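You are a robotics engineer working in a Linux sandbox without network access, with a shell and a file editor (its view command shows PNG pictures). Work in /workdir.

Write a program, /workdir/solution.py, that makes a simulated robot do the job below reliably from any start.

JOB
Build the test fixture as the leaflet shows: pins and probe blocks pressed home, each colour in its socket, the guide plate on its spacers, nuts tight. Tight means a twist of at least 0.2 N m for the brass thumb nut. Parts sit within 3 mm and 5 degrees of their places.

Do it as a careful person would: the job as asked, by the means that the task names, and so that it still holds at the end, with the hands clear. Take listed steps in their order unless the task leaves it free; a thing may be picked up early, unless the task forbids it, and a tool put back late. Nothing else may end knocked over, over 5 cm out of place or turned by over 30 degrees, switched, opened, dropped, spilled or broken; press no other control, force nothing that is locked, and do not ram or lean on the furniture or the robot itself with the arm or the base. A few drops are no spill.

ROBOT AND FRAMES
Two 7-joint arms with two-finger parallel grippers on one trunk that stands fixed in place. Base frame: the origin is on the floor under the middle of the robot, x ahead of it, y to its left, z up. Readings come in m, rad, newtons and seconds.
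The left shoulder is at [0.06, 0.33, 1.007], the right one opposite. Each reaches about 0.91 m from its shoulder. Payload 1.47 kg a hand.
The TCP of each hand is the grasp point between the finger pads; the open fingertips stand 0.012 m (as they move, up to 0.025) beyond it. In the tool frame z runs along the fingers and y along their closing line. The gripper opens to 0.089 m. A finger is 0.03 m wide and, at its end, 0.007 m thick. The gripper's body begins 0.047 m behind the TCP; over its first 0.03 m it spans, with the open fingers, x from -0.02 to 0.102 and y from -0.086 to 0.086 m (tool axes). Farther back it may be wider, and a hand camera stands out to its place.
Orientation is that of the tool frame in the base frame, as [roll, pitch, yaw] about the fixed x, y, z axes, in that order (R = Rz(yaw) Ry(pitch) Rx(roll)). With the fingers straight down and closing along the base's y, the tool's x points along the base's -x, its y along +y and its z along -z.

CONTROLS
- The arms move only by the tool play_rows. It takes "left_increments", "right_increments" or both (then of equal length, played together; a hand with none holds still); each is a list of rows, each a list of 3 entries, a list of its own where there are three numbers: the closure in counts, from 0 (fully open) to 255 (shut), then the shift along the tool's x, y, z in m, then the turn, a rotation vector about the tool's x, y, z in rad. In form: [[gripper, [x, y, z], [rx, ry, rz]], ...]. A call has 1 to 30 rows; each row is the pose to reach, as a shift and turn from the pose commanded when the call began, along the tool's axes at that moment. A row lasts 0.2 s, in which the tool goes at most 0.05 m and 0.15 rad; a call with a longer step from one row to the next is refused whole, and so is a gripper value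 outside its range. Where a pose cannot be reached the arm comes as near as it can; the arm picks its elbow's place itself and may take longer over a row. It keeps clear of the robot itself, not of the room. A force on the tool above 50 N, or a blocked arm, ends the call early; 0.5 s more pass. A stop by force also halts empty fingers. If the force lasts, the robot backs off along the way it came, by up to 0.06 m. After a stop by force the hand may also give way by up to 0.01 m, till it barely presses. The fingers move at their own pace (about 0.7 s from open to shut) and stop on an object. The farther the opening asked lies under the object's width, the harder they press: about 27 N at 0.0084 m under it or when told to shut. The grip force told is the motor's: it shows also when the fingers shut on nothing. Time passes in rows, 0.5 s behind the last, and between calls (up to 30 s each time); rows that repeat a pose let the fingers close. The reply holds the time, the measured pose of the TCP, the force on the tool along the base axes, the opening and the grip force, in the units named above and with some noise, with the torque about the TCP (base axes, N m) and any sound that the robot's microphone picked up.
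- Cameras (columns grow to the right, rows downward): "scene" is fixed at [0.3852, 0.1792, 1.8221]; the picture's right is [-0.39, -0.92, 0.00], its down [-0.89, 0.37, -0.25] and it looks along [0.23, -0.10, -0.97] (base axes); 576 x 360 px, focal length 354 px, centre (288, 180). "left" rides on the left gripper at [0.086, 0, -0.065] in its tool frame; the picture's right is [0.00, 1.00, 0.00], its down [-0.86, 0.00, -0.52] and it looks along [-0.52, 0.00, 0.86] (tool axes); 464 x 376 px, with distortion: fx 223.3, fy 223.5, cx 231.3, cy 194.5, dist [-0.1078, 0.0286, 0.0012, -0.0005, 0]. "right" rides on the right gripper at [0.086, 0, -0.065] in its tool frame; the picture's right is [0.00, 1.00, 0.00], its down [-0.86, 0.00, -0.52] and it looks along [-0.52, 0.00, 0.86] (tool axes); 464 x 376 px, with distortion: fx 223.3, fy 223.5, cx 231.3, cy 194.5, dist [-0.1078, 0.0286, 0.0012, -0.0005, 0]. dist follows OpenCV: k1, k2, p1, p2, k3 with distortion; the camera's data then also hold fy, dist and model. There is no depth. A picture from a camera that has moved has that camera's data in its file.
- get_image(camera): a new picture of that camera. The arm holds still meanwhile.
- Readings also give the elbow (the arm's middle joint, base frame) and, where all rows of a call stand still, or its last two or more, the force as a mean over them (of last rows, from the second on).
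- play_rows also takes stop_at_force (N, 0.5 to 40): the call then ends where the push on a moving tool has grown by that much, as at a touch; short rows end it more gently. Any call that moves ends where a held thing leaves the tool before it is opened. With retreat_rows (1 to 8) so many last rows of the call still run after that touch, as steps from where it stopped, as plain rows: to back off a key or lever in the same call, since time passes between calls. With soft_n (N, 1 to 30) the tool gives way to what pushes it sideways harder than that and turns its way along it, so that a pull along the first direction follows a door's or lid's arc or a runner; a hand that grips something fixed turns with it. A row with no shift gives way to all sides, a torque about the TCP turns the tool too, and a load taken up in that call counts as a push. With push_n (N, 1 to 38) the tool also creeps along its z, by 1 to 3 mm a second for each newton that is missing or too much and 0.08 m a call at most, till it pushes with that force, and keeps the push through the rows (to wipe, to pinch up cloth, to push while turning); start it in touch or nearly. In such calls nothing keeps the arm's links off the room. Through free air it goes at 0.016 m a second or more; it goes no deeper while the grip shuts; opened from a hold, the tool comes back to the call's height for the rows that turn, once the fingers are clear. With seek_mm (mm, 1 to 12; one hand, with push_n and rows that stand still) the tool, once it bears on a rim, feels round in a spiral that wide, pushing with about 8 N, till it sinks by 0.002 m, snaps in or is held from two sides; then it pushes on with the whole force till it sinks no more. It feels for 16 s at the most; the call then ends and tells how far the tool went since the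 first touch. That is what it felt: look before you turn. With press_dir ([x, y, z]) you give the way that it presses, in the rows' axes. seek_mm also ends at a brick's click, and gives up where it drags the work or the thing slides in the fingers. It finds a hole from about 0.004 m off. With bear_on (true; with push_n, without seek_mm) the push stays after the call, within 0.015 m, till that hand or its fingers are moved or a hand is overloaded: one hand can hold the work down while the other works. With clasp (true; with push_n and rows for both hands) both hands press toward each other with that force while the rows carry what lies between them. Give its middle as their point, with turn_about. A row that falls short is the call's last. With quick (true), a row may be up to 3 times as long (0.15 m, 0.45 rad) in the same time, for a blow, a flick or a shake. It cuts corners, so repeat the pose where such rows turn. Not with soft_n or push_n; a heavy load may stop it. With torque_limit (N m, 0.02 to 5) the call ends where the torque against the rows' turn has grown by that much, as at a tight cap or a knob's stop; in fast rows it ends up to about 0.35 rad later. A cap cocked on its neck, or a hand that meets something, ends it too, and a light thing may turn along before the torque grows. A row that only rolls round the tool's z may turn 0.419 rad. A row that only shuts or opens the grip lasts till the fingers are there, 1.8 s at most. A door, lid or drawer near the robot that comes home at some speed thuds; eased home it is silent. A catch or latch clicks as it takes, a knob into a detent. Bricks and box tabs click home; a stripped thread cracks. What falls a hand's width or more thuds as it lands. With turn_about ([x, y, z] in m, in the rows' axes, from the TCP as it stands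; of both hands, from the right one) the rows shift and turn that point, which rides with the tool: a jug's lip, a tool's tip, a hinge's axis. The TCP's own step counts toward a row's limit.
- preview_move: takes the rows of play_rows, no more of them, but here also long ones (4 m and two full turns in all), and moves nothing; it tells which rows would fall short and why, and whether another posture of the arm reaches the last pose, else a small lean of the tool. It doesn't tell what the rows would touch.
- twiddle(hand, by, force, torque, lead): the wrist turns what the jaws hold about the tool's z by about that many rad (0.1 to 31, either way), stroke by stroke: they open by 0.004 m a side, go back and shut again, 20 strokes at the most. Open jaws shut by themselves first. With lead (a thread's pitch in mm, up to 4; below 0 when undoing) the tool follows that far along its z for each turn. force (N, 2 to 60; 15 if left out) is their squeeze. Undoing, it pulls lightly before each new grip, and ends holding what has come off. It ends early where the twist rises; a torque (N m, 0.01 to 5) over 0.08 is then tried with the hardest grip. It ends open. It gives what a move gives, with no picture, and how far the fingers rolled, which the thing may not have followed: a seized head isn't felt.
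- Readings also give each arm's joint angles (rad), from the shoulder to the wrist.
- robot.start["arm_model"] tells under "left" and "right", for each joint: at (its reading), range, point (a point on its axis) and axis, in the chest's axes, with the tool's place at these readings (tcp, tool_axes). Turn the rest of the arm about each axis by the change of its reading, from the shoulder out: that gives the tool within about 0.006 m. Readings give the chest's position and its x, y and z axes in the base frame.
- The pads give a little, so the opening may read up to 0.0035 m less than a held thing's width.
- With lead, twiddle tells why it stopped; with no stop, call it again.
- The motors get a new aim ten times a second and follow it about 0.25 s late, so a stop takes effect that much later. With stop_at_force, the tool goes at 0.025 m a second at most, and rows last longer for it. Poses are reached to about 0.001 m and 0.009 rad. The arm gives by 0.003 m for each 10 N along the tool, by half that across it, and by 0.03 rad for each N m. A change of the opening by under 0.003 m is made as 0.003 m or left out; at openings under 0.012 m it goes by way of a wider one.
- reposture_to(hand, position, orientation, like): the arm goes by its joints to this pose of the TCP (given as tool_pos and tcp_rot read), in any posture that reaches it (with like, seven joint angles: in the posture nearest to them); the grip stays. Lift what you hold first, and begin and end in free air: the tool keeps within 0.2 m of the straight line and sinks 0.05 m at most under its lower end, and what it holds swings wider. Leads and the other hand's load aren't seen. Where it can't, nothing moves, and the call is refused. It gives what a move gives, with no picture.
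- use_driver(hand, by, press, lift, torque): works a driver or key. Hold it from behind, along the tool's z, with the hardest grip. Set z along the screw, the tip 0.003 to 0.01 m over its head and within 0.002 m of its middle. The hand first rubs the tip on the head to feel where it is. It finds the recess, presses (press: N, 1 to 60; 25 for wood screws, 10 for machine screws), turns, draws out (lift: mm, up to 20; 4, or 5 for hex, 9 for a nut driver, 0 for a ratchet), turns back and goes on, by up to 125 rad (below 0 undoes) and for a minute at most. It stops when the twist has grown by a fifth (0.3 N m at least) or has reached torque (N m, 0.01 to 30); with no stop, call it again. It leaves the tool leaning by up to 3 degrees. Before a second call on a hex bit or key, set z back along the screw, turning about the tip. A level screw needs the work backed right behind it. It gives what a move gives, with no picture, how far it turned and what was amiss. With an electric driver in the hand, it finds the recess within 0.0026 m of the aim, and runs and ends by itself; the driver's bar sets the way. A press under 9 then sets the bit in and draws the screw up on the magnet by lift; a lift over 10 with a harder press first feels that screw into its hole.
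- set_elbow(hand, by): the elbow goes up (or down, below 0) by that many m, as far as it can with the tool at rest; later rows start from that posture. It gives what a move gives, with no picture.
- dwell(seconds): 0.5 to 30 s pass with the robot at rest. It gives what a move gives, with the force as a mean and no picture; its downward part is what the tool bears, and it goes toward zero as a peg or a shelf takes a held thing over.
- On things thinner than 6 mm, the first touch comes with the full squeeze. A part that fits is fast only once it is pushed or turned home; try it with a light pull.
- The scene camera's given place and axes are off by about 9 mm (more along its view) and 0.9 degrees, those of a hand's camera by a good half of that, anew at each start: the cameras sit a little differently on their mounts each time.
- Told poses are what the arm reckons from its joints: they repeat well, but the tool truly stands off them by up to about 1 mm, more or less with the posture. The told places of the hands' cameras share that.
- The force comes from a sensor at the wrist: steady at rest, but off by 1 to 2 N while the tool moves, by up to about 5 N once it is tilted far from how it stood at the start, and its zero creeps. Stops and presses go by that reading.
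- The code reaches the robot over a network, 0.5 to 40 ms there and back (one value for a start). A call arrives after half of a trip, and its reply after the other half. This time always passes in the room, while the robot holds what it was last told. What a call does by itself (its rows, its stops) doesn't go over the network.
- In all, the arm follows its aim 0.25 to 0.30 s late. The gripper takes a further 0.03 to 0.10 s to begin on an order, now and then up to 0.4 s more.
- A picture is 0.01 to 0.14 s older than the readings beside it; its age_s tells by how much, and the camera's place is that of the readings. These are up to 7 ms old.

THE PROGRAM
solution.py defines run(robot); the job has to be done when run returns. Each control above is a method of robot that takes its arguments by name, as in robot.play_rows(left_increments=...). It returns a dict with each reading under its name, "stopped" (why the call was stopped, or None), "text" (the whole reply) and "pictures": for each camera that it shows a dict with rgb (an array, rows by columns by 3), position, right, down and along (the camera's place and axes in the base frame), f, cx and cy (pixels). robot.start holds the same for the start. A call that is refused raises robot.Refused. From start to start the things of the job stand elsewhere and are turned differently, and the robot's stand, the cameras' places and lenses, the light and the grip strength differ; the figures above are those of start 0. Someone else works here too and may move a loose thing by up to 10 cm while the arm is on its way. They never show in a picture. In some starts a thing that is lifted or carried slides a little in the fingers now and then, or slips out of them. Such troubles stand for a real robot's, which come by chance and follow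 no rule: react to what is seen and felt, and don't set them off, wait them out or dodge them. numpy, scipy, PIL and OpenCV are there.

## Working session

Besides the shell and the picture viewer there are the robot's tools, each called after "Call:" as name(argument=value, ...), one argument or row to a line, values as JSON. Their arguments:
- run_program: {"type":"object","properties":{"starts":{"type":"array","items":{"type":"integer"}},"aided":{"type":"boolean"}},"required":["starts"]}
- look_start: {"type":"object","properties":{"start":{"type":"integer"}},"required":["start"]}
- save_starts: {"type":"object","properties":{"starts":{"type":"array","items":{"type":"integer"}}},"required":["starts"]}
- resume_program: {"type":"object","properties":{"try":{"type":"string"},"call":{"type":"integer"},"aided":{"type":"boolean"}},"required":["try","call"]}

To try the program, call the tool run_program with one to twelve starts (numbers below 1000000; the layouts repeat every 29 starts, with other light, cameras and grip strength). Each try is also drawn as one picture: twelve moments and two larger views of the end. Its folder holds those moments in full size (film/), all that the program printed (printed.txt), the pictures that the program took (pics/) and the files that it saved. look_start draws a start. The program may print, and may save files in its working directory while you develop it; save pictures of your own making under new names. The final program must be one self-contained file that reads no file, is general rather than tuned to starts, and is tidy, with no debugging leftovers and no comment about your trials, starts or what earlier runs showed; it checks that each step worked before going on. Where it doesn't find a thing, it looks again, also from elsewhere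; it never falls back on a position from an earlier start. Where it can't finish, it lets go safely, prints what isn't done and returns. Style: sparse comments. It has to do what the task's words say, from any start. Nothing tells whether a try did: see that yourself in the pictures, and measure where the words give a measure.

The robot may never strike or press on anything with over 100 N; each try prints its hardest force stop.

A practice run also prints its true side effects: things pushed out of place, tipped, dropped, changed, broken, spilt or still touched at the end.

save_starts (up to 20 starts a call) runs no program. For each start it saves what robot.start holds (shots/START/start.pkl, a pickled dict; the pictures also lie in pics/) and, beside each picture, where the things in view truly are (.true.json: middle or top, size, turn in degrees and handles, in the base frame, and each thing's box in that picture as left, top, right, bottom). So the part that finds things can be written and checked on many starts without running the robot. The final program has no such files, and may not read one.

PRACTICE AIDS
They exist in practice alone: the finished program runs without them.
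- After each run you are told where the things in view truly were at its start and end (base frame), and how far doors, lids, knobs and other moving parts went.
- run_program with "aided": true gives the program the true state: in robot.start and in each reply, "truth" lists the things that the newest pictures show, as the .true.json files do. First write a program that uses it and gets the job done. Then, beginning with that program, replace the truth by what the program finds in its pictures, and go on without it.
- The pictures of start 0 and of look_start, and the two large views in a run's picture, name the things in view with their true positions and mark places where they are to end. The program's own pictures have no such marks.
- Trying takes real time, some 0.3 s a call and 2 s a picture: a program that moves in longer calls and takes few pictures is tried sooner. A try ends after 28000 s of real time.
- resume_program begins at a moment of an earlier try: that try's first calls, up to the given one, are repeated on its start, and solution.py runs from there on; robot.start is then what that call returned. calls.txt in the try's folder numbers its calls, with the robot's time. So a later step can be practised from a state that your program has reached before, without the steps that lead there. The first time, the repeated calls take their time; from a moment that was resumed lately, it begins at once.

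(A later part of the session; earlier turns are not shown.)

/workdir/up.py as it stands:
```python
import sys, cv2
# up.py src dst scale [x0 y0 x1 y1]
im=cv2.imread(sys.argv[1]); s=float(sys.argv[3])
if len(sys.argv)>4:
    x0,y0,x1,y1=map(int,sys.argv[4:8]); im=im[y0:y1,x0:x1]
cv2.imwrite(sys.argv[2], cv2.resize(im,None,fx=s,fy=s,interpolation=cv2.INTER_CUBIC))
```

```bash
cd /workdir; cat > solution.py <<'E'
import numpy as np, time, os, pickle, sys
from scipy.spatial.transform import Rotation as Rot
DOWN = np.diag([-1., 1, -1])
def pose(r, h):
    return np.array(r[h+'_tool_pos']), Rot.from_euler('xyz', r[h+'_tcp_rot']).as_matrix()
def Ry(d): return Rot.from_euler('y', d, degrees=True).as_matrix()
def Rz(d): return Rot.from_euler('z', d, degrees=True).as_matrix()
def Rx(d): return Rot.from_euler('x', d, degrees=True).as_matrix()
class B:
    def __init__(s, robot): s.robot=robot; s.r=robot.start
    def move(s,h,p,R,g=0,**kw):
        p0,R0=pose(s.r,h)
        d=R0.T@(np.array(p)-p0); w=Rot.from_matrix(R0.T@R).as_rotvec()
        n=int(max(np.linalg.norm(d)/.04,np.linalg.norm(w)/.13))+1
        rows=[[g,list(d*k/n),list(w*k/n)] for k in range(1,n+1)]
        t=time.time()
        s.r=s.robot.play_rows(**{h+'_increments':rows},**kw)
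        print('move',h,np.round(p,3),'->',s.r[h+'_tool_pos'],s.r[h+'_tcp_rot'],s.r['stopped'],list(s.r['pictures']),round(time.time()-t,2))
    def look(s,h,tgt,R,dist,row=150):
        c=np.array([.086,0,-.065]); d=np.array([-.52,0,.86])+np.array([-.86,0,-.52])*(row-194)/223; d/=np.linalg.norm(d)
        s.move(h,np.array(tgt)-R@(c+d*dist),R)
        t=time.time()
        r=s.robot.get_image(camera=h); print('img',time.time()-t, list(r['pictures']))
def run(robot):
    print(os.getcwd(), sys.version, os.path.exists('/workdir/shots'))
    b=B(robot)
    F=np.array([.55,-.075,.79])
    b.move('left',[.4,.35,1.05],DOWN)
    print(b.r['text']); print(b.r.keys())
    b.look('right',F,Ry(20)@DOWN,.25)
    b.look('right',F,DOWN,.19)
    b.look('right',F+[0,-.08,0],Ry(-30)@DOWN,.19)
    L=np.array([.86,-.03,.85])
    b.move('right',[.55,-.05,1.02],Ry(-30)@DOWN)
    b.look('right',L,Ry(-30)@DOWN,.32)
    b.look('right',L+[0,-.1,0.03],Ry(-30)@DOWN,.22)
    b.look('right',L+[0,.1,0.03],Ry(-30)@DOWN,.22)
    b.look('right',L+[-.04,-.1,-.04],Ry(-20)@DOWN,.22)
    b.move('right',[.5,-.25,1.0],DOWN)
    b.look('right',[.55,-.3,.76],DOWN,.2)
    b.look('right',[.45,-.3,.76],DOWN,.2)
    b.look('left',[.43,.15,.76],DOWN,.2)
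    b.look('left',[.6,.186,.76],DOWN,.22)
    print(robot.get_image(camera='scene')['text'])
E
```

```text
(no output)
```

Call:
run_program(
  starts=[13],
)

```text
start 13: the program ran to its end; ended at 24 s after 26 calls; force stops 0; side effects: none; picture: runs/004_start13/film.png
truly, at the start (base frame, m): green guide plate middle [0.6, 0.186, 0.784], turned -90.0 degrees; white spacer middle [0.467, 0.173, 0.774], turned 13.0 degrees; white spacer middle [0.664, -0.013, 0.774], turned 148.0 degrees; white spacer middle [0.385, 0.021, 0.774], turned -63.0 degrees; white spacer middle [0.396, -0.201, 0.774], turned -108.0 degrees; blue probe block middle [0.544, -0.238, 0.767], turned -88.0 degrees; red probe block middle [0.407, -0.281, 0.767], turned -67.0 degrees; blue probe block middle [0.655, -0.353, 0.767], turned -61.0 degrees; yellow probe block middle [0.404, -0.421, 0.767], turned -44.0 degrees; blue probe block middle [0.481, -0.433, 0.767], turned 174.0 degrees; red probe block middle [0.662, -0.234, 0.767], turned -121.0 degrees; red probe block middle [0.444, -0.308, 0.767], turned -166.0 degrees; yellow probe block middle [0.525, -0.452, 0.759], turned 14.0 degrees; yellow probe block middle [0.707, -0.392, 0.759], turned 27.0 degrees; tooling pin middle [0.647, -0.448, 0.757], turned 15.0 degrees; tooling pin middle [0.344, -0.223, 0.757], turned 103.0 degrees
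truly, at the end (base frame, m): green guide plate middle [0.6, 0.186, 0.784], turned -90.0 degrees; white spacer middle [0.467, 0.173, 0.774], turned 13.0 degrees; white spacer middle [0.664, -0.013, 0.774], turned 148.0 degrees; white spacer middle [0.385, 0.021, 0.774], turned -63.0 degrees; white spacer middle [0.396, -0.201, 0.774], turned -108.0 degrees; blue probe block middle [0.544, -0.238, 0.767], turned -88.0 degrees; red probe block middle [0.407, -0.281, 0.767], turned -67.0 degrees; blue probe block middle [0.655, -0.353, 0.767], turned -61.0 degrees; yellow probe block middle [0.404, -0.421, 0.767], turned -44.0 degrees; blue probe block middle [0.481, -0.433, 0.767], turned 174.0 degrees; red probe block middle [0.662, -0.234, 0.767], turned -121.0 degrees; red probe block middle [0.444, -0.308, 0.767], turned -166.0 degrees; yellow probe block middle [0.525, -0.452, 0.759], turned 14.0 degrees; yellow probe block middle [0.707, -0.392, 0.759], turned 27.0 degrees; tooling pin middle [0.647, -0.448, 0.757], turned 15.0 degrees; tooling pin middle [0.344, -0.223, 0.757], turned 103.0 degrees
8, 1.0675]
right_tcp_rot: [3.142, 0.0, -3.141]
right_contact_force: [0.0, 0.1, 0.0]
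right_wrist_torque: [-0.02, 0.0, 0.0]
right_opening: 0.0887
right_finger_force: 0.1
right_joint angles: [-1.093, -0.243, 0.744, 1.934, 0.166, 1.391, 2.747]
right_elbow: [0.077, -0.2851, 1.3012]
left joints allow a turn about the tool's z of: [0.0, -6.283]
chest position: [0.0, 0.0, 1.007]
chest axes: [[1.0, 0.0, 0.0], [0.0, 1.0, 0.0001], [0.0, -0.0001, 1.0]]
dict_keys(['stopped', 'text', 't', 'left_tool_pos', 'left_tcp_rot', 'left_contact_force', 'left_wrist_torque', 'left_opening', 'left_finger_force', 'left_joint angles', 'left_elbow', 'right_tool_pos', 'right_tcp_rot', 'right_contact_force', 'right_wrist_torque', 'right_opening', 'right_finger_force', 'right_joint angles', 'right_elbow', "left joints allow a turn about the tool's z of", 'chest position', 'chest axes', 'pictures'])
move right [ 0.609 -0.075  0.95 ] -> [0.598, -0.1018, 0.9579] [-3.141, -0.319, -3.14] None [] 2.68
img 1.2375521659851074 ['right']
move right [ 0.571 -0.075  0.904] -> [0.5715, -0.0753, 0.9047] [3.14, -0.005, 3.14] None [] 0.84
img 0.6085739135742188 ['right']
move right [ 0.511 -0.155  0.899] -> [0.5116, -0.1556, 0.8983] [-3.14, 0.529, -3.138] None [] 1.19
img 0.8127830028533936 ['right']
move right [ 0.55 -0.05  1.02] -> [0.5499, -0.0492, 1.0208] [-3.14, 0.518, -3.14] None [] 1.34
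move right [ 0.722 -0.03   1.042] -> [0.7065, -0.0329, 1.0404] [-3.14, 0.52, -3.14] None [] 1.16
img 1.0016295909881592 ['right']
move right [ 0.798 -0.13   1.008] -> [0.7985, -0.1288, 1.0083] [3.141, 0.529, 3.141] None [] 2.18
img 0.7412631511688232 ['right']
move right [0.798 0.07  1.008] -> [0.798, -0.0957, 1.0082] [-3.14, 0.529, 3.138] None [] 0.91
img 0.7399578094482422 ['right']
move right [ 0.782 -0.13   0.947] -> [0.7815, -0.1287, 0.947] [3.14, 0.353, -3.138] None [] 1.02
img 0.7867946624755859 ['right']
move right [ 0.5  -0.25  1.  ] -> [0.5015, -0.2512, 1.0003] [3.138, -0.005, -3.138] None [] 2.29
move right [ 0.568 -0.3    0.883] -> [0.5673, -0.3, 0.8828] [3.139, -0.003, 3.14] None [] 1.74
img 0.8394091129302979 ['right']
move right [ 0.468 -0.3    0.883] -> [0.467, -0.3008, 0.8827] [-3.136, 0.007, 3.14] None [] 1.01
img 0.7587766647338867 ['right']
move left [0.448 0.15  0.883] -> [0.4472, 0.1495, 0.8824] [3.138, -0.002, -3.142] None [] 1.35
img 0.7753608226776123 ['left']
move left [0.611 0.186 0.902] -> [0.6112, 0.1866, 0.903] [-3.141, -0.002, 3.141] None [] 1.66
img 1.0192475318908691 ['left']
taken
```

```bash
cd /workdir; ls runs/004_start13 runs/004_start13/pics; head -30 runs/004_start13/printed.txt; head -8 runs/004_start13/calls.txt; cat > mont.py <<'E'
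import sys, cv2, numpy as np
# mont.py dst scale cols files...
dst=sys.argv[1]; s=float(sys.argv[2]); c=int(sys.argv[3]); ims=[]
for f in sys.argv[4:]:
    im=cv2.imread(f); im=cv2.resize(im,None,fx=s,fy=s,interpolation=cv2.INTER_CUBIC if s>1 else cv2.INTER_AREA)
    cv2.putText(im,f.split('/')[-1][:-4],(5,18),0,.6,(0,0,255),2); ims.append(im)
H=max(i.shape[0] for i in ims); W=max(i.shape[1] for i in ims)
ims=[cv2.copyMakeBorder(i,0,H-i.shape[0],0,W-i.shape[1],0) for i in ims]
while len(ims)%c: ims.append(ims[0]*0)
cv2.imwrite(dst,np.vstack([np.hstack(ims[i:i+c]) for i in range(0,len(ims),c)]))
E
```

```text
runs/004_start13:
calls.txt
film
film.png
pics
printed.txt
solution.py

runs/004_start13/pics:
000_left.json
000_left.png
000_right.json
000_right.png
000_scene.json
000_scene.png
004_right.json
004_right.png
006_right.json
006_right.png
008_right.json
008_right.png
012_right.json
012_right.png
014_right.json
014_right.png
016_right.json
016_right.png
018_right.json
018_right.png
022_right.json
022_right.png
024_right.json
024_right.png
026_left.json
026_left.png
029_left.json
029_left.png
030_scene.json
030_scene.png
/workdir/runs/004_start13 3.13.15 (main, Aug  5 2026, 12:25:43) [GCC 15.3.0] True
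move left [0.4  0.35 1.05] -> [0.3997, 0.3499, 1.0505] [-3.138, 0.0, -3.141] None [] 1.69
t: 2.4
left_tool_pos: [0.3997, 0.3499, 1.0505]
left_tcp_rot: [-3.138, 0.0, -3.141]
left_contact_force: [0.1, -0.3, 0.0]
left_wrist_torque: [0.02, -0.01, 0.0]
left_opening: 0.0887
left_finger_force: 0.0
left_joint angles: [0.311, -0.499, -0.293, 2.248, -0.138, 1.375, -3.063]
left_elbow: [-0.0269, 0.374, 1.2881]
right_tool_pos: [0.4754, -0.4368, 1.0675]
right_tcp_rot: [3.142, 0.0, -3.141]
right_contact_force: [0.0, 0.1, 0.0]
right_wrist_torque: [-0.02, 0.0, 0.0]
right_opening: 0.0887
right_finger_force: 0.1
right_joint angles: [-1.093, -0.243, 0.744, 1.934, 0.166, 1.391, 2.747]
right_elbow: [0.077, -0.2851, 1.3012]
left joints allow a turn about the tool's z of: [0.0, -6.283]
chest position: [0.0, 0.0, 1.007]
chest axes: [[1.0, 0.0, 0.0], [0.0, 1.0, 0.0001], [0.0, -0.0001, 1.0]]
dict_keys(['stopped', 'text', 't', 'left_tool_pos', 'left_tcp_rot', 'left_contact_force', 'left_wrist_torque', 'left_opening', 'left_finger_force', 'left_joint angles', 'left_elbow', 'right_tool_pos', 'right_tcp_rot', 'right_contact_force', 'right_wrist_torque', 'right_opening', 'right_finger_force', 'right_joint angles', 'right_elbow', "left joints allow a turn about the tool's z of", 'chest position', 'chest axes', 'pictures'])
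move right [ 0.609 -0.075  0.95 ] -> [0.598, -0.1018, 0.9579] [-3.141, -0.319, -3.14] None [] 2.68
img 1.2375521659851074 ['right']
move right [ 0.571 -0.075  0.904] -> [0.5715, -0.0753, 0.9047] [3.14, -0.005, 3.14] None [] 0.84
img 0.6085739135742188 ['right']
move right [ 0.511 -0.155  0.899] -> [0.5116, -0.1556, 0.8983] [-3.14, 0.529, -3.138] None [] 1.19
img 0.8127830028533936 ['right']
move right [ 0.55 -0.05  1.02] -> [0.5499, -0.0492, 1.0208] [-3.14, 0.518, -3.14] None [] 1.34
1 2.4 s play_rows
2 5.8 s play_rows
3 5.8 s get_image
4 7.0 s play_rows
5 7.0 s get_image
6 8.6 s play_rows
7 8.6 s get_image
8 10.1 s play_rows
```

```bash
cd /workdir; P=runs/004_start13/pics; python3 mont.py v/a.png 2 2 $P/004_right.png $P/006_right.png $P/008_right.png $P/012_right.png;  python3 - <<'E'
import cv2
P='runs/004_start13/pics/'
for n in ('014','018'):
    im=cv2.imread(P+n+'_right.png')[::-1,::-1]; cv2.imwrite(f'v/l{n}.png',cv2.resize(im,None,fx=3,fy=3,interpolation=cv2.INTER_CUBIC))
E
```

```text
(no output)
```

View /workdir/v/a.png

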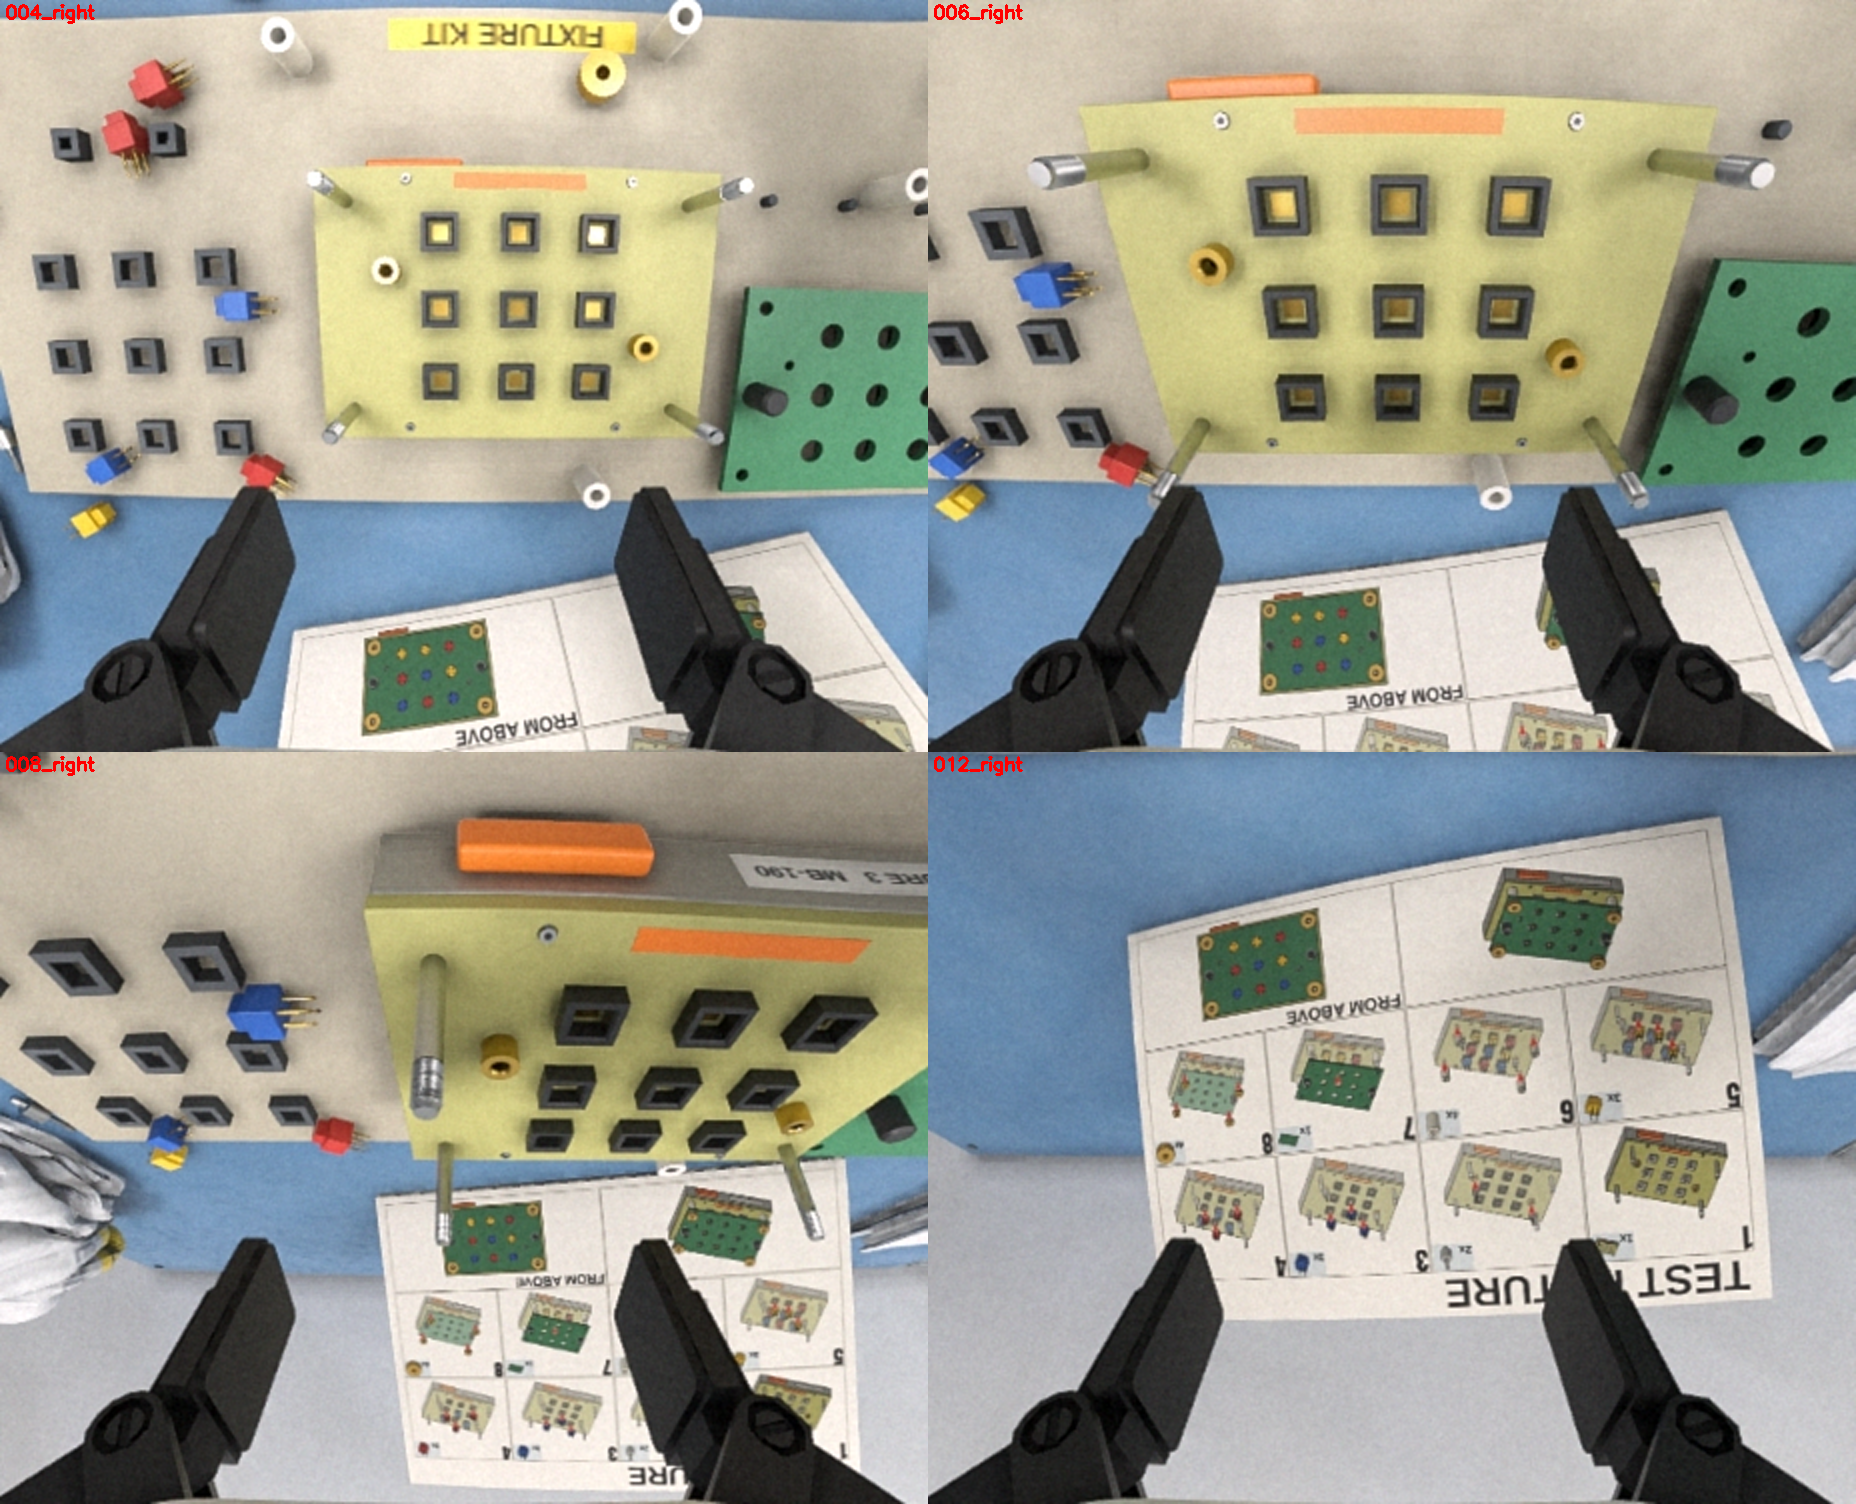

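View /workdir/v/l014.png

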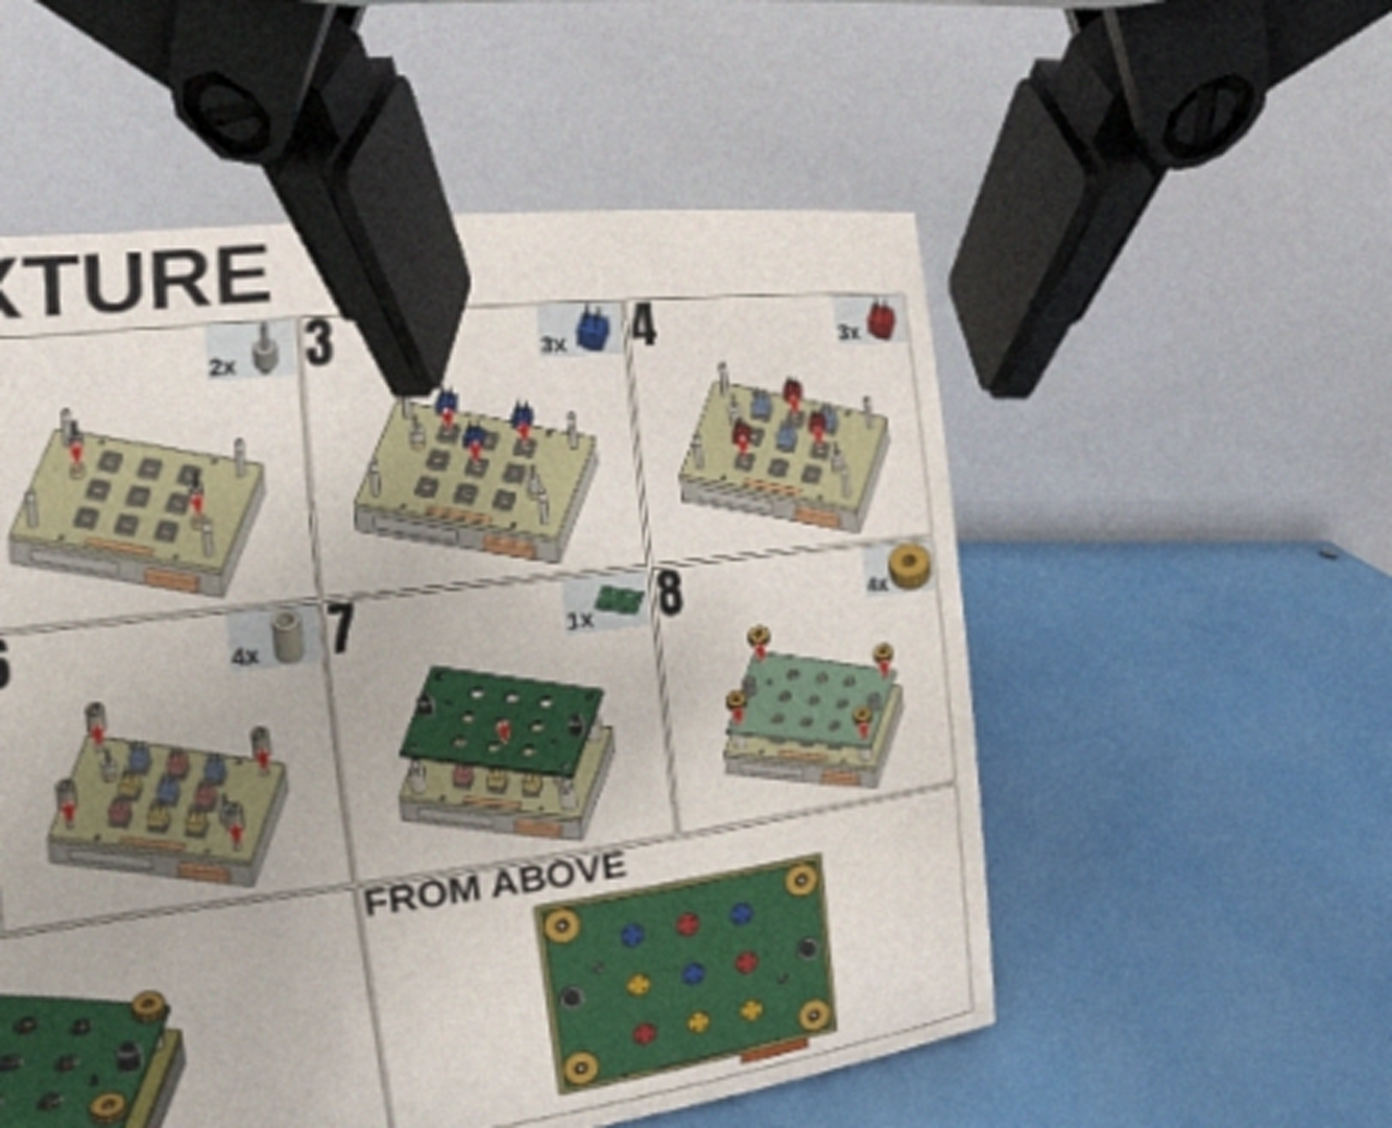

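```bash
cd /workdir; P=runs/004_start13/pics; python3 mont.py v/a.png 2 2 $P/022_right.png $P/024_right.png $P/026_left.png $P/029_left.png; sed -n 30,60p runs/004_start13/printed.txt | cut -c1-200 | head -0
```

```text
(no output)
```

View /workdir/v/a.png

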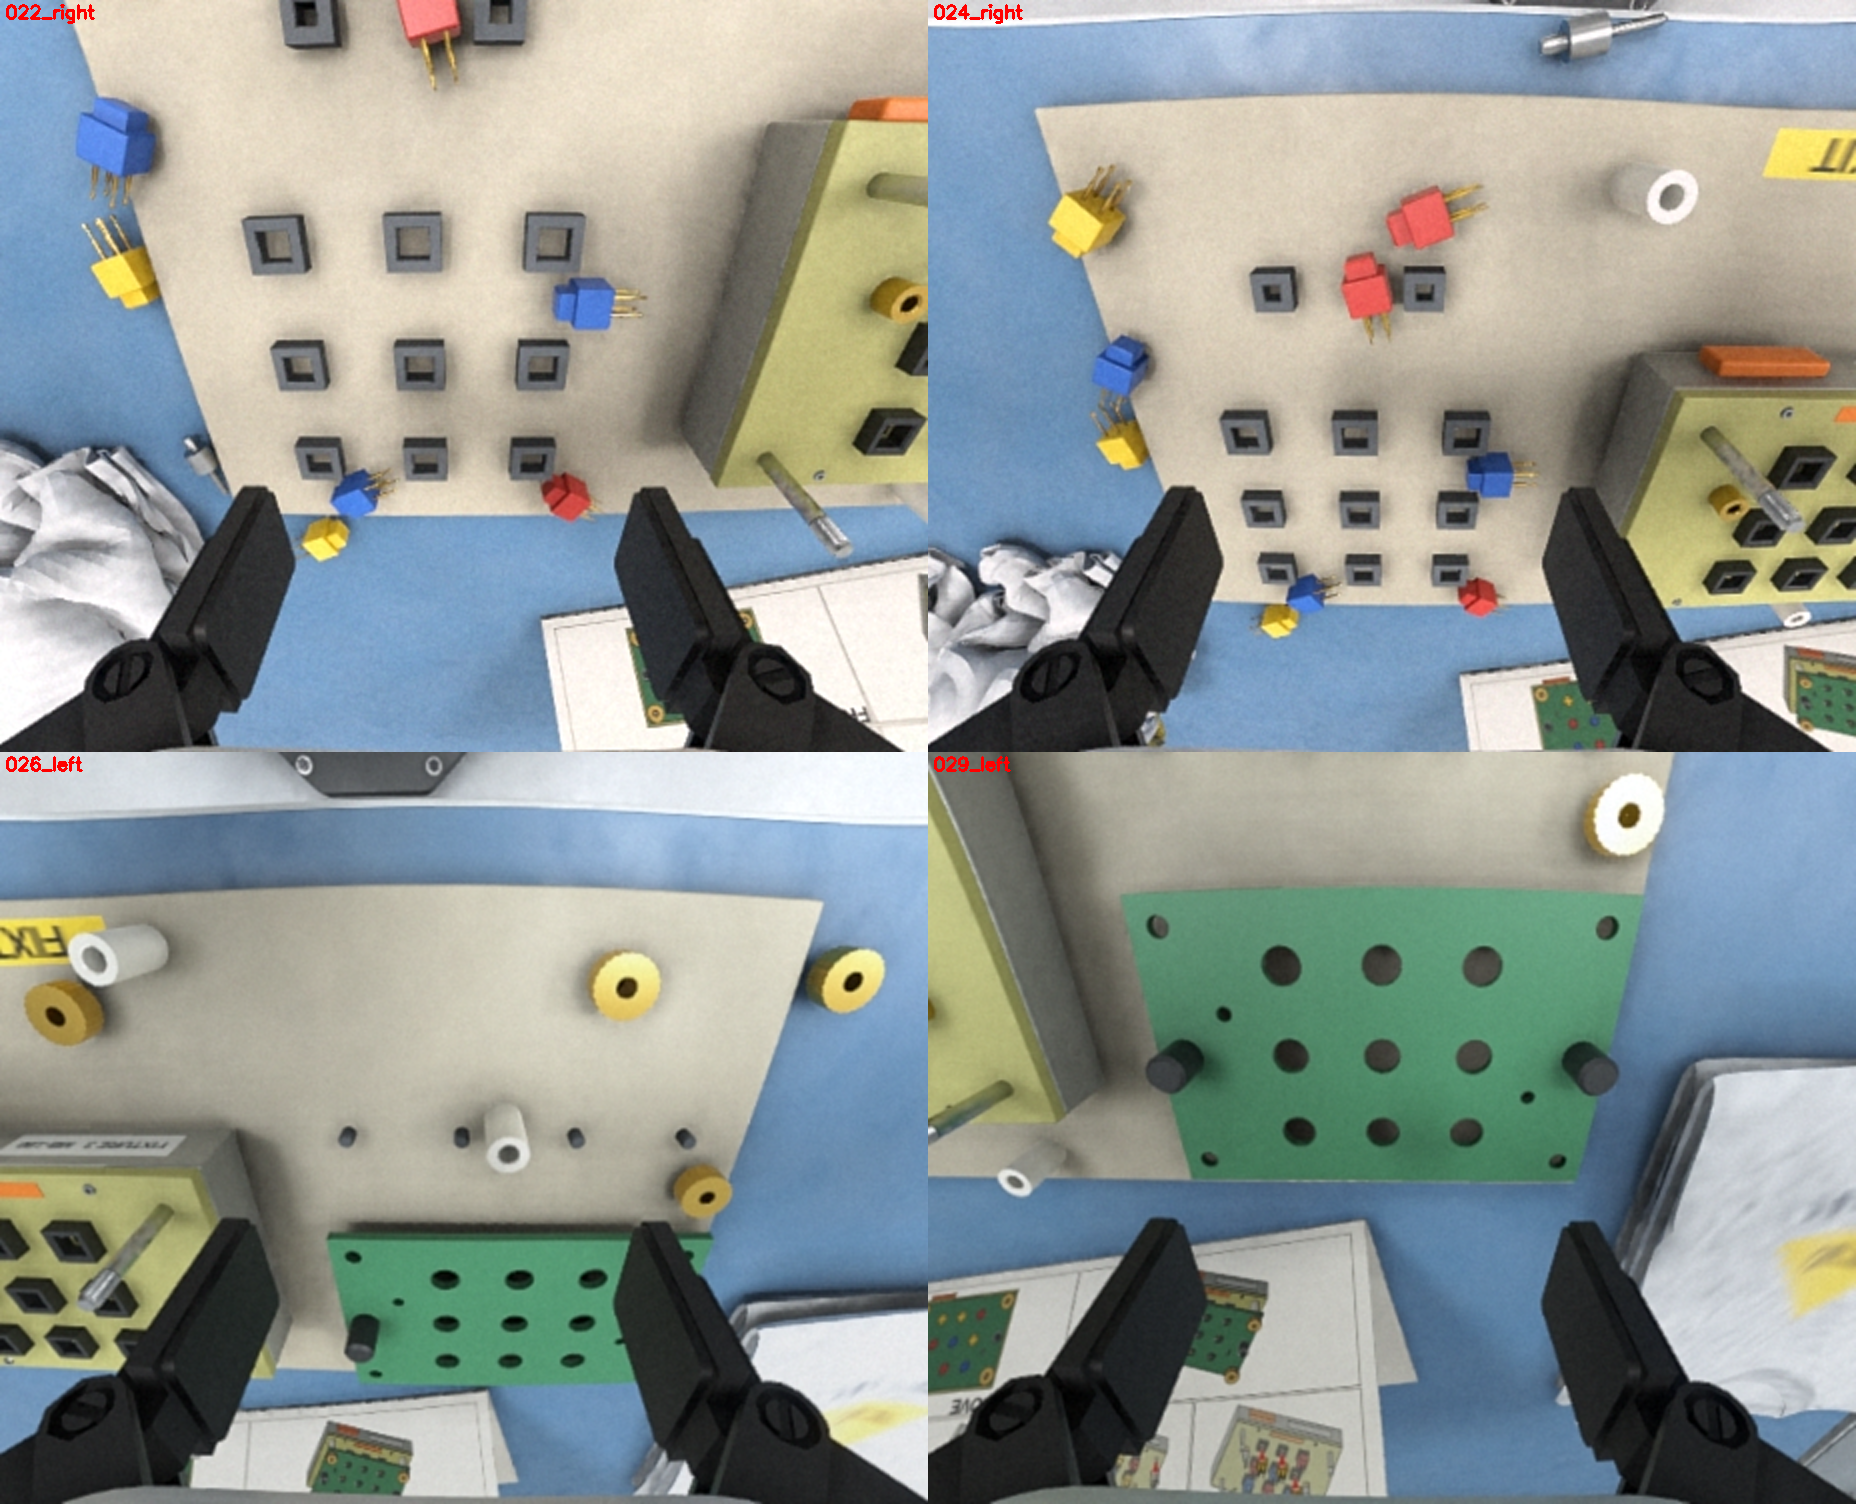

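```bash
cd /workdir; cat > dev.py <<'E'
import json, numpy as np, cv2
from scipy.spatial.transform import Rotation as Rot
from scipy.optimize import least_squares
def load(p):
    c=json.load(open(p+'.json')); c={k:(np.array(v) if isinstance(v,list) else v) for k,v in c.items()}
    c['rgb']=cv2.imread(p+'.png')[:,:,::-1].copy(); return c
def proj(c,P,he=np.zeros(6)):
    R=np.array([c['right'],c['down'],c['along']])
    q=(np.atleast_2d(P)-c['position'])@R.T
    q=Rot.from_rotvec(he[3:]).apply(q)+he[:3]
    x,y=q[:,0]/q[:,2],q[:,1]/q[:,2]
    k1,k2,p1,p2,k3=c.get('dist',np.zeros(5)); r=x*x+y*y; s=1+k1*r+k2*r*r+k3*r**3
    return np.c_[c['f']*(x*s+2*p1*x*y+p2*(r+2*x*x))+c['cx'], c.get('fy',c['f'])*(y*s+p1*(r+2*y*y)+2*p2*x*y)+c['cy']]
E
cat > t1.py <<'E'
from dev import *
P='runs/004_start13/pics/'
cams={n:load(P+n+'_right') for n in ('004','006','008','022','024')}
off={'004':(0,0),'006':(928,0),'008':(0,752),'022':(0,0),'024':(928,0)}
obs={
'screwNR':{'004':(406,178),'006':(1221,121),'008':(547,935),'024':(1787,413)},
'screwNL':{'004':(632,182),'006':(1577,121)},
'screwFR':{'004':(411,427),'006':(1272,442),'008':(506,1155),'022':(819,476),'024':(1678,601)},
'screwFL':{'004':(615,427),'006':(1522,442)},
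'deckNR':{'004':(312,166),'006':(1080,107),'008':(364,908),'022':(846,122),'024':(1686,398)},
'deckNL':{'004':(722,174),'006':(1717,106)},
'deckFR':{'004':(325,436),'006':(1173,451),'008':(414,1160),'022':(723,485)},
'studNR':{'004':(315,179),'006':(1043,173),'008':(425,1110),'024':(1792,526)},
'studNL':{'004':(747,186),'006':(1762,174)},
'studFR':{'004':(330,437),'006':(1158,495),'008':(445,1241),'022':(843,548)},
'studFL':{'004':(716,437),'006':(1639,499),'008':(816,1236)},
'bushR':{'004':(385,271),'006':(1209,267),'008':(501,1066),'022':(908,302),'024':(1732,509)},
'bushL':{'004':(646,348),'006':(1568,361)},
'sockNR':{'004':(439,232),'006':(1280,207),'008':(592,1023)},
'sockC':{'004':(517,310),'006':(1399,314),'008':(674,1093)},
'sockFL':{'004':(592,384),'006':(1496,402),'008':(722,1143)},
'labNR':{'004':(454,173),'006':(1294,108),'008':(639,928)},
'labFL':{'004':(586,189),'006':(1503,134),'008':(853,963)},
'hNL':{'004':(213,267),'006':(1003,234),'008':(202,968),'022':(555,245),'024':(1467,436)},
'hNR':{'004':(52,273),'022':(276,247),'024':(1245,436)},
'hFR':{'004':(81,438),'008':(121,1115),'022':(318,462),'024':(1275,573)},
'hFL':{'004':(232,440),'006':(1085,431),'008':(291,1113),'022':(532,462),'024':(1449,573)},
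'pL':{'004':(165,139),'024':(1424,291)},
'pR':{'004':(68,144),'024':(1273,291)},
'plNR':{'004':(747,288),'006':(1716,259)},
'knobR':{'004':(772,401),'006':(1720,408),'008':(899,1128)},
}
names=list(obs)
def res(x):
    r=[]
    for i,n in enumerate(names):
        for k,uv in obs[n].items():
            r+=list(proj(cams[k],x[6+3*i:9+3*i],x[:6])[0]-((np.array(uv)-off[k])/2-.25))
    return np.r_[r,x[:3]/.004,x[3:6]/.008]
s=least_squares(res,np.r_[np.zeros(6),np.tile([.55,-.1,.79],len(names))],loss='soft_l1')
print(s.x[:6],np.std(s.fun))
X=s.x[6:].reshape(-1,3); C=X[names.index('sockC')].copy(); print(C); C[2]=0
for n,p in zip(names,X): print(n,((p-C)*1000).round(1))
E
python3 t1.py
```

```text
[-3.67421200e-05  1.33537196e-03  5.43275478e-03 -8.86185315e-04
  1.03660280e-03  2.12711622e-03] 0.47434572694268273
[ 0.544646   -0.07297254  0.81112884]
screwNR [-67.9 -60.7 805.7]
screwNL [-68.   59.3 806.5]
screwFR [ 67.8 -60.5 804.7]
screwFL [ 67.6  59.4 804.9]
deckNR [ -74.6 -110.3  803.9]
deckNL [-75.1 110.5 802.4]
deckFR [  71.4 -110.1  806.8]
studNR [-56.7 -92.7 856. ]
studNL [-56.9  92.2 856.3]
studFR [ 56.7 -92.1 854.8]
studFL [ 57.3  91.7 854.6]
bushR [-19.9 -70.6 813.6]
bushL [ 19.8  70.  812.8]
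sockNR [-39.9 -42.3 811.6]
sockC [  0.    0.  811.1]
sockFL [ 40.   42.2 812.2]
labNR [-70.9 -35.6 805.3]
labFL [-63.2  34.6 805.7]
hNL [ -26.3 -190.6  766.8]
hNR [ -25.9 -306.8  766.4]
hFR [  90.3 -308.3  765.6]
hFL [  91.1 -191.2  764.2]
pL [-105.3 -215.6  767.8]
pR [-105.5 -280.7  767.8]
plNR [-14.5 151.  772.5]
knobR [ 54.5 164.6 794.1]
```

```bash
cd /workdir
cat > lib0.py <<'E'
import numpy as np, time, json, pickle
from scipy.spatial.transform import Rotation as Rot
def rot(ax,d): return Rot.from_euler(ax,d,degrees=True).as_matrix()
FAR=np.diag([1.,-1,-1])
def pose(r,h): return np.array(r[h+'_tool_pos']), Rot.from_euler('xyz', r[h+'_tcp_rot']).as_matrix()
class Kin:
    def __init__(s,m,chest):
        s.q0=np.array(m['at']); s.ax=np.array(m['axis']); s.ax/=np.linalg.norm(s.ax,axis=1)[:,None]
        s.pt=np.array(m['point'])+chest; s.tcp=np.array(m['tcp'])+chest; s.R=np.array(m['tool_axes']).T; s.rng=np.array(m['range'])
    def fk(s,q):
        R=np.eye(3); t=np.zeros(3); A=[];P=[]
        for i in range(7):
            A.append(R@s.ax[i]); P.append(R@s.pt[i]+t)
            Q=Rot.from_rotvec(s.ax[i]*(q[i]-s.q0[i])).as_matrix()
            t=t+R@(s.pt[i]-Q@s.pt[i]); R=R@Q
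        p=R@s.tcp+t; A=np.array(A);P=np.array(P)
        return p,R@s.R,np.vstack([np.cross(A,p-P).T,A.T]),P
    def ik(s,p,R,q):
        q=np.array(q,float)
        for it in range(100):
            p1,R1,J,_=s.fk(q); e=np.r_[p-p1,Rot.from_matrix(R@R1.T).as_rotvec()]
            Ji=J.T@np.linalg.inv(J@J.T+1e-4*np.eye(6))
            g=np.zeros(7); g[2]=-q[2]*.3
            d=Ji@e+(np.eye(7)-Ji@J)@g*(it<70)
            q+=d/max(1,np.abs(d).max()/.3)
            q[6]=(q[6]+np.pi)%(2*np.pi)-np.pi
            q[:6]=np.clip(q[:6],s.rng[:6,0],s.rng[:6,1])
        return q,np.linalg.norm(e)
class B:
    def __init__(s, robot):
        s.robot=robot; s.r=robot.start; s.g={'left':0,'right':0}
        s.k={h:Kin(MODEL(robot)[h],np.array(s.r['chest position'])) for h in s.g}
    def log(s,tag,h):
        r=s.r; print(f"{tag} t={r['t']} {h[0]} p={r[h+'_tool_pos']} r={r[h+'_tcp_rot']} F={r[h+'_contact_force']} T={r[h+'_wrist_torque']} op={r[h+'_opening']} gf={r[h+'_finger_force']} stop={r['stopped']}", {k:v for k,v in r.items() if not k.startswith(('left_','right_','chest')) and k not in('t','text','pictures','stopped','truth','arm_model')} or '')
    def call(s,name,h,**kw):
        s.r=getattr(s.robot,name)(**kw); s.log(name,h); return s.r
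    def move(s,h,p,R=None,g=None,step=.04,n=1,**kw):
        p0,R0=pose(s.r,h)
        if R is None: R=R0
        if g is not None: s.g[h]=g
        d=R0.T@(np.array(p)-p0); w=Rot.from_matrix(R0.T@R).as_rotvec()
        n=max(n,int(max(np.linalg.norm(d)/step,np.linalg.norm(w)/.13))+1)
        rows=[[s.g[h],list(d*k/n),list(w*k/n)] for k in range(1,n+1)]
        print('  want',np.round(p,4),end=' ')
        return s.call('play_rows',h,**{h+'_increments':rows},**kw)
    def rel(s,h,d,**kw): return s.move(h,pose(s.r,h)[0]+d,**kw)
    def still(s,h,g=None,n=1,**kw):
        if g is not None: s.g[h]=g
        return s.call('play_rows',h,**{h+'_increments':[[s.g[h],[0,0,0],[0,0,0]]]*n},**kw)
    def like(s,h,p,R):
        sg=1 if h=='right' else -1
        w=np.array(p)-.25*R[:,2]-s.k[h].pt[0]
        best=None
        for q5,q6 in((0,1.5),(1,1),(-1,1),(0,-.5)):
            q,e=s.k[h].ik(np.array(p),R,[sg*np.arctan2(w[1],w[0]),0,0,1.8,q5,q6,0])
            c=e*100+abs(q[2])+.1*abs(q[4])
            if best is None or c<best[0]: best=(c,q,e)
        return best[1:]
    def go(s,h,p,R):
        q,e=s.like(h,p,R); print('  like',q.round(2),round(e,4),'want',np.round(p,4))
        s.call('reposture_to',h,hand=h,position=list(map(float,p)),orientation=list(Rot.from_matrix(R).as_euler('xyz')),like=list(q))
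        print('  got ',s.r[h+'_joint angles'])
    def pic(s,c):
        r=s.robot.get_image(camera=c); s.last=r; return r['pictures'][c]
def MODEL(robot):
    return robot.start.get('arm_model') or pickle.load(open('/workdir/shots/0/start.pkl','rb'))['arm_model']
def counts(w): return int(round(255*(1-w/.0888)))
E
cat > solution.py <<'E'
import sys; sys.path.insert(0,'/workdir')
from lib0 import *
def run(robot):
    b=B(robot)
    b.go('left',[.45,.2,1.0],FAR)
    b.go('right',[.45,-.2,1.0],FAR)
    for d in (.0003,.0005,.001,.002,-.001,-.003): b.rel('right',[d,0,0])
    b.rel('right',[0,0,-.03]); b.still('right'); b.still('right',n=3)
    for g in (0,60,120,150,170,190,210,230,255,150):
        b.still('right',g); b.pic('right')
    b.still('right',0)
    # right horizontal pointing +y, camera up; left vertical
    Rh=rot('z',90)@rot('y',-90)@FAR
    b.go('right',[.47,-.06,1.0],rot('x',31)@Rh)
    b.move('left',[.47,.02,1.07],FAR)
    b.pic('right'); b.still('left',200); b.pic('right')
    b.move('left',[.47,.02,1.07],rot('z',90)@FAR); b.pic('right')
    b.move('left',[.47,.08,1.03],rot('z',90)@FAR); b.pic('right')
    b.still('left',0); b.pic('right'); b.still('left',200)
    b.move('left',[.47,.1,1.0],FAR); b.pic('right')
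    b.move('left',[.47,.2,.95],FAR); b.pic('right')
E
```

```text
(no output)
```

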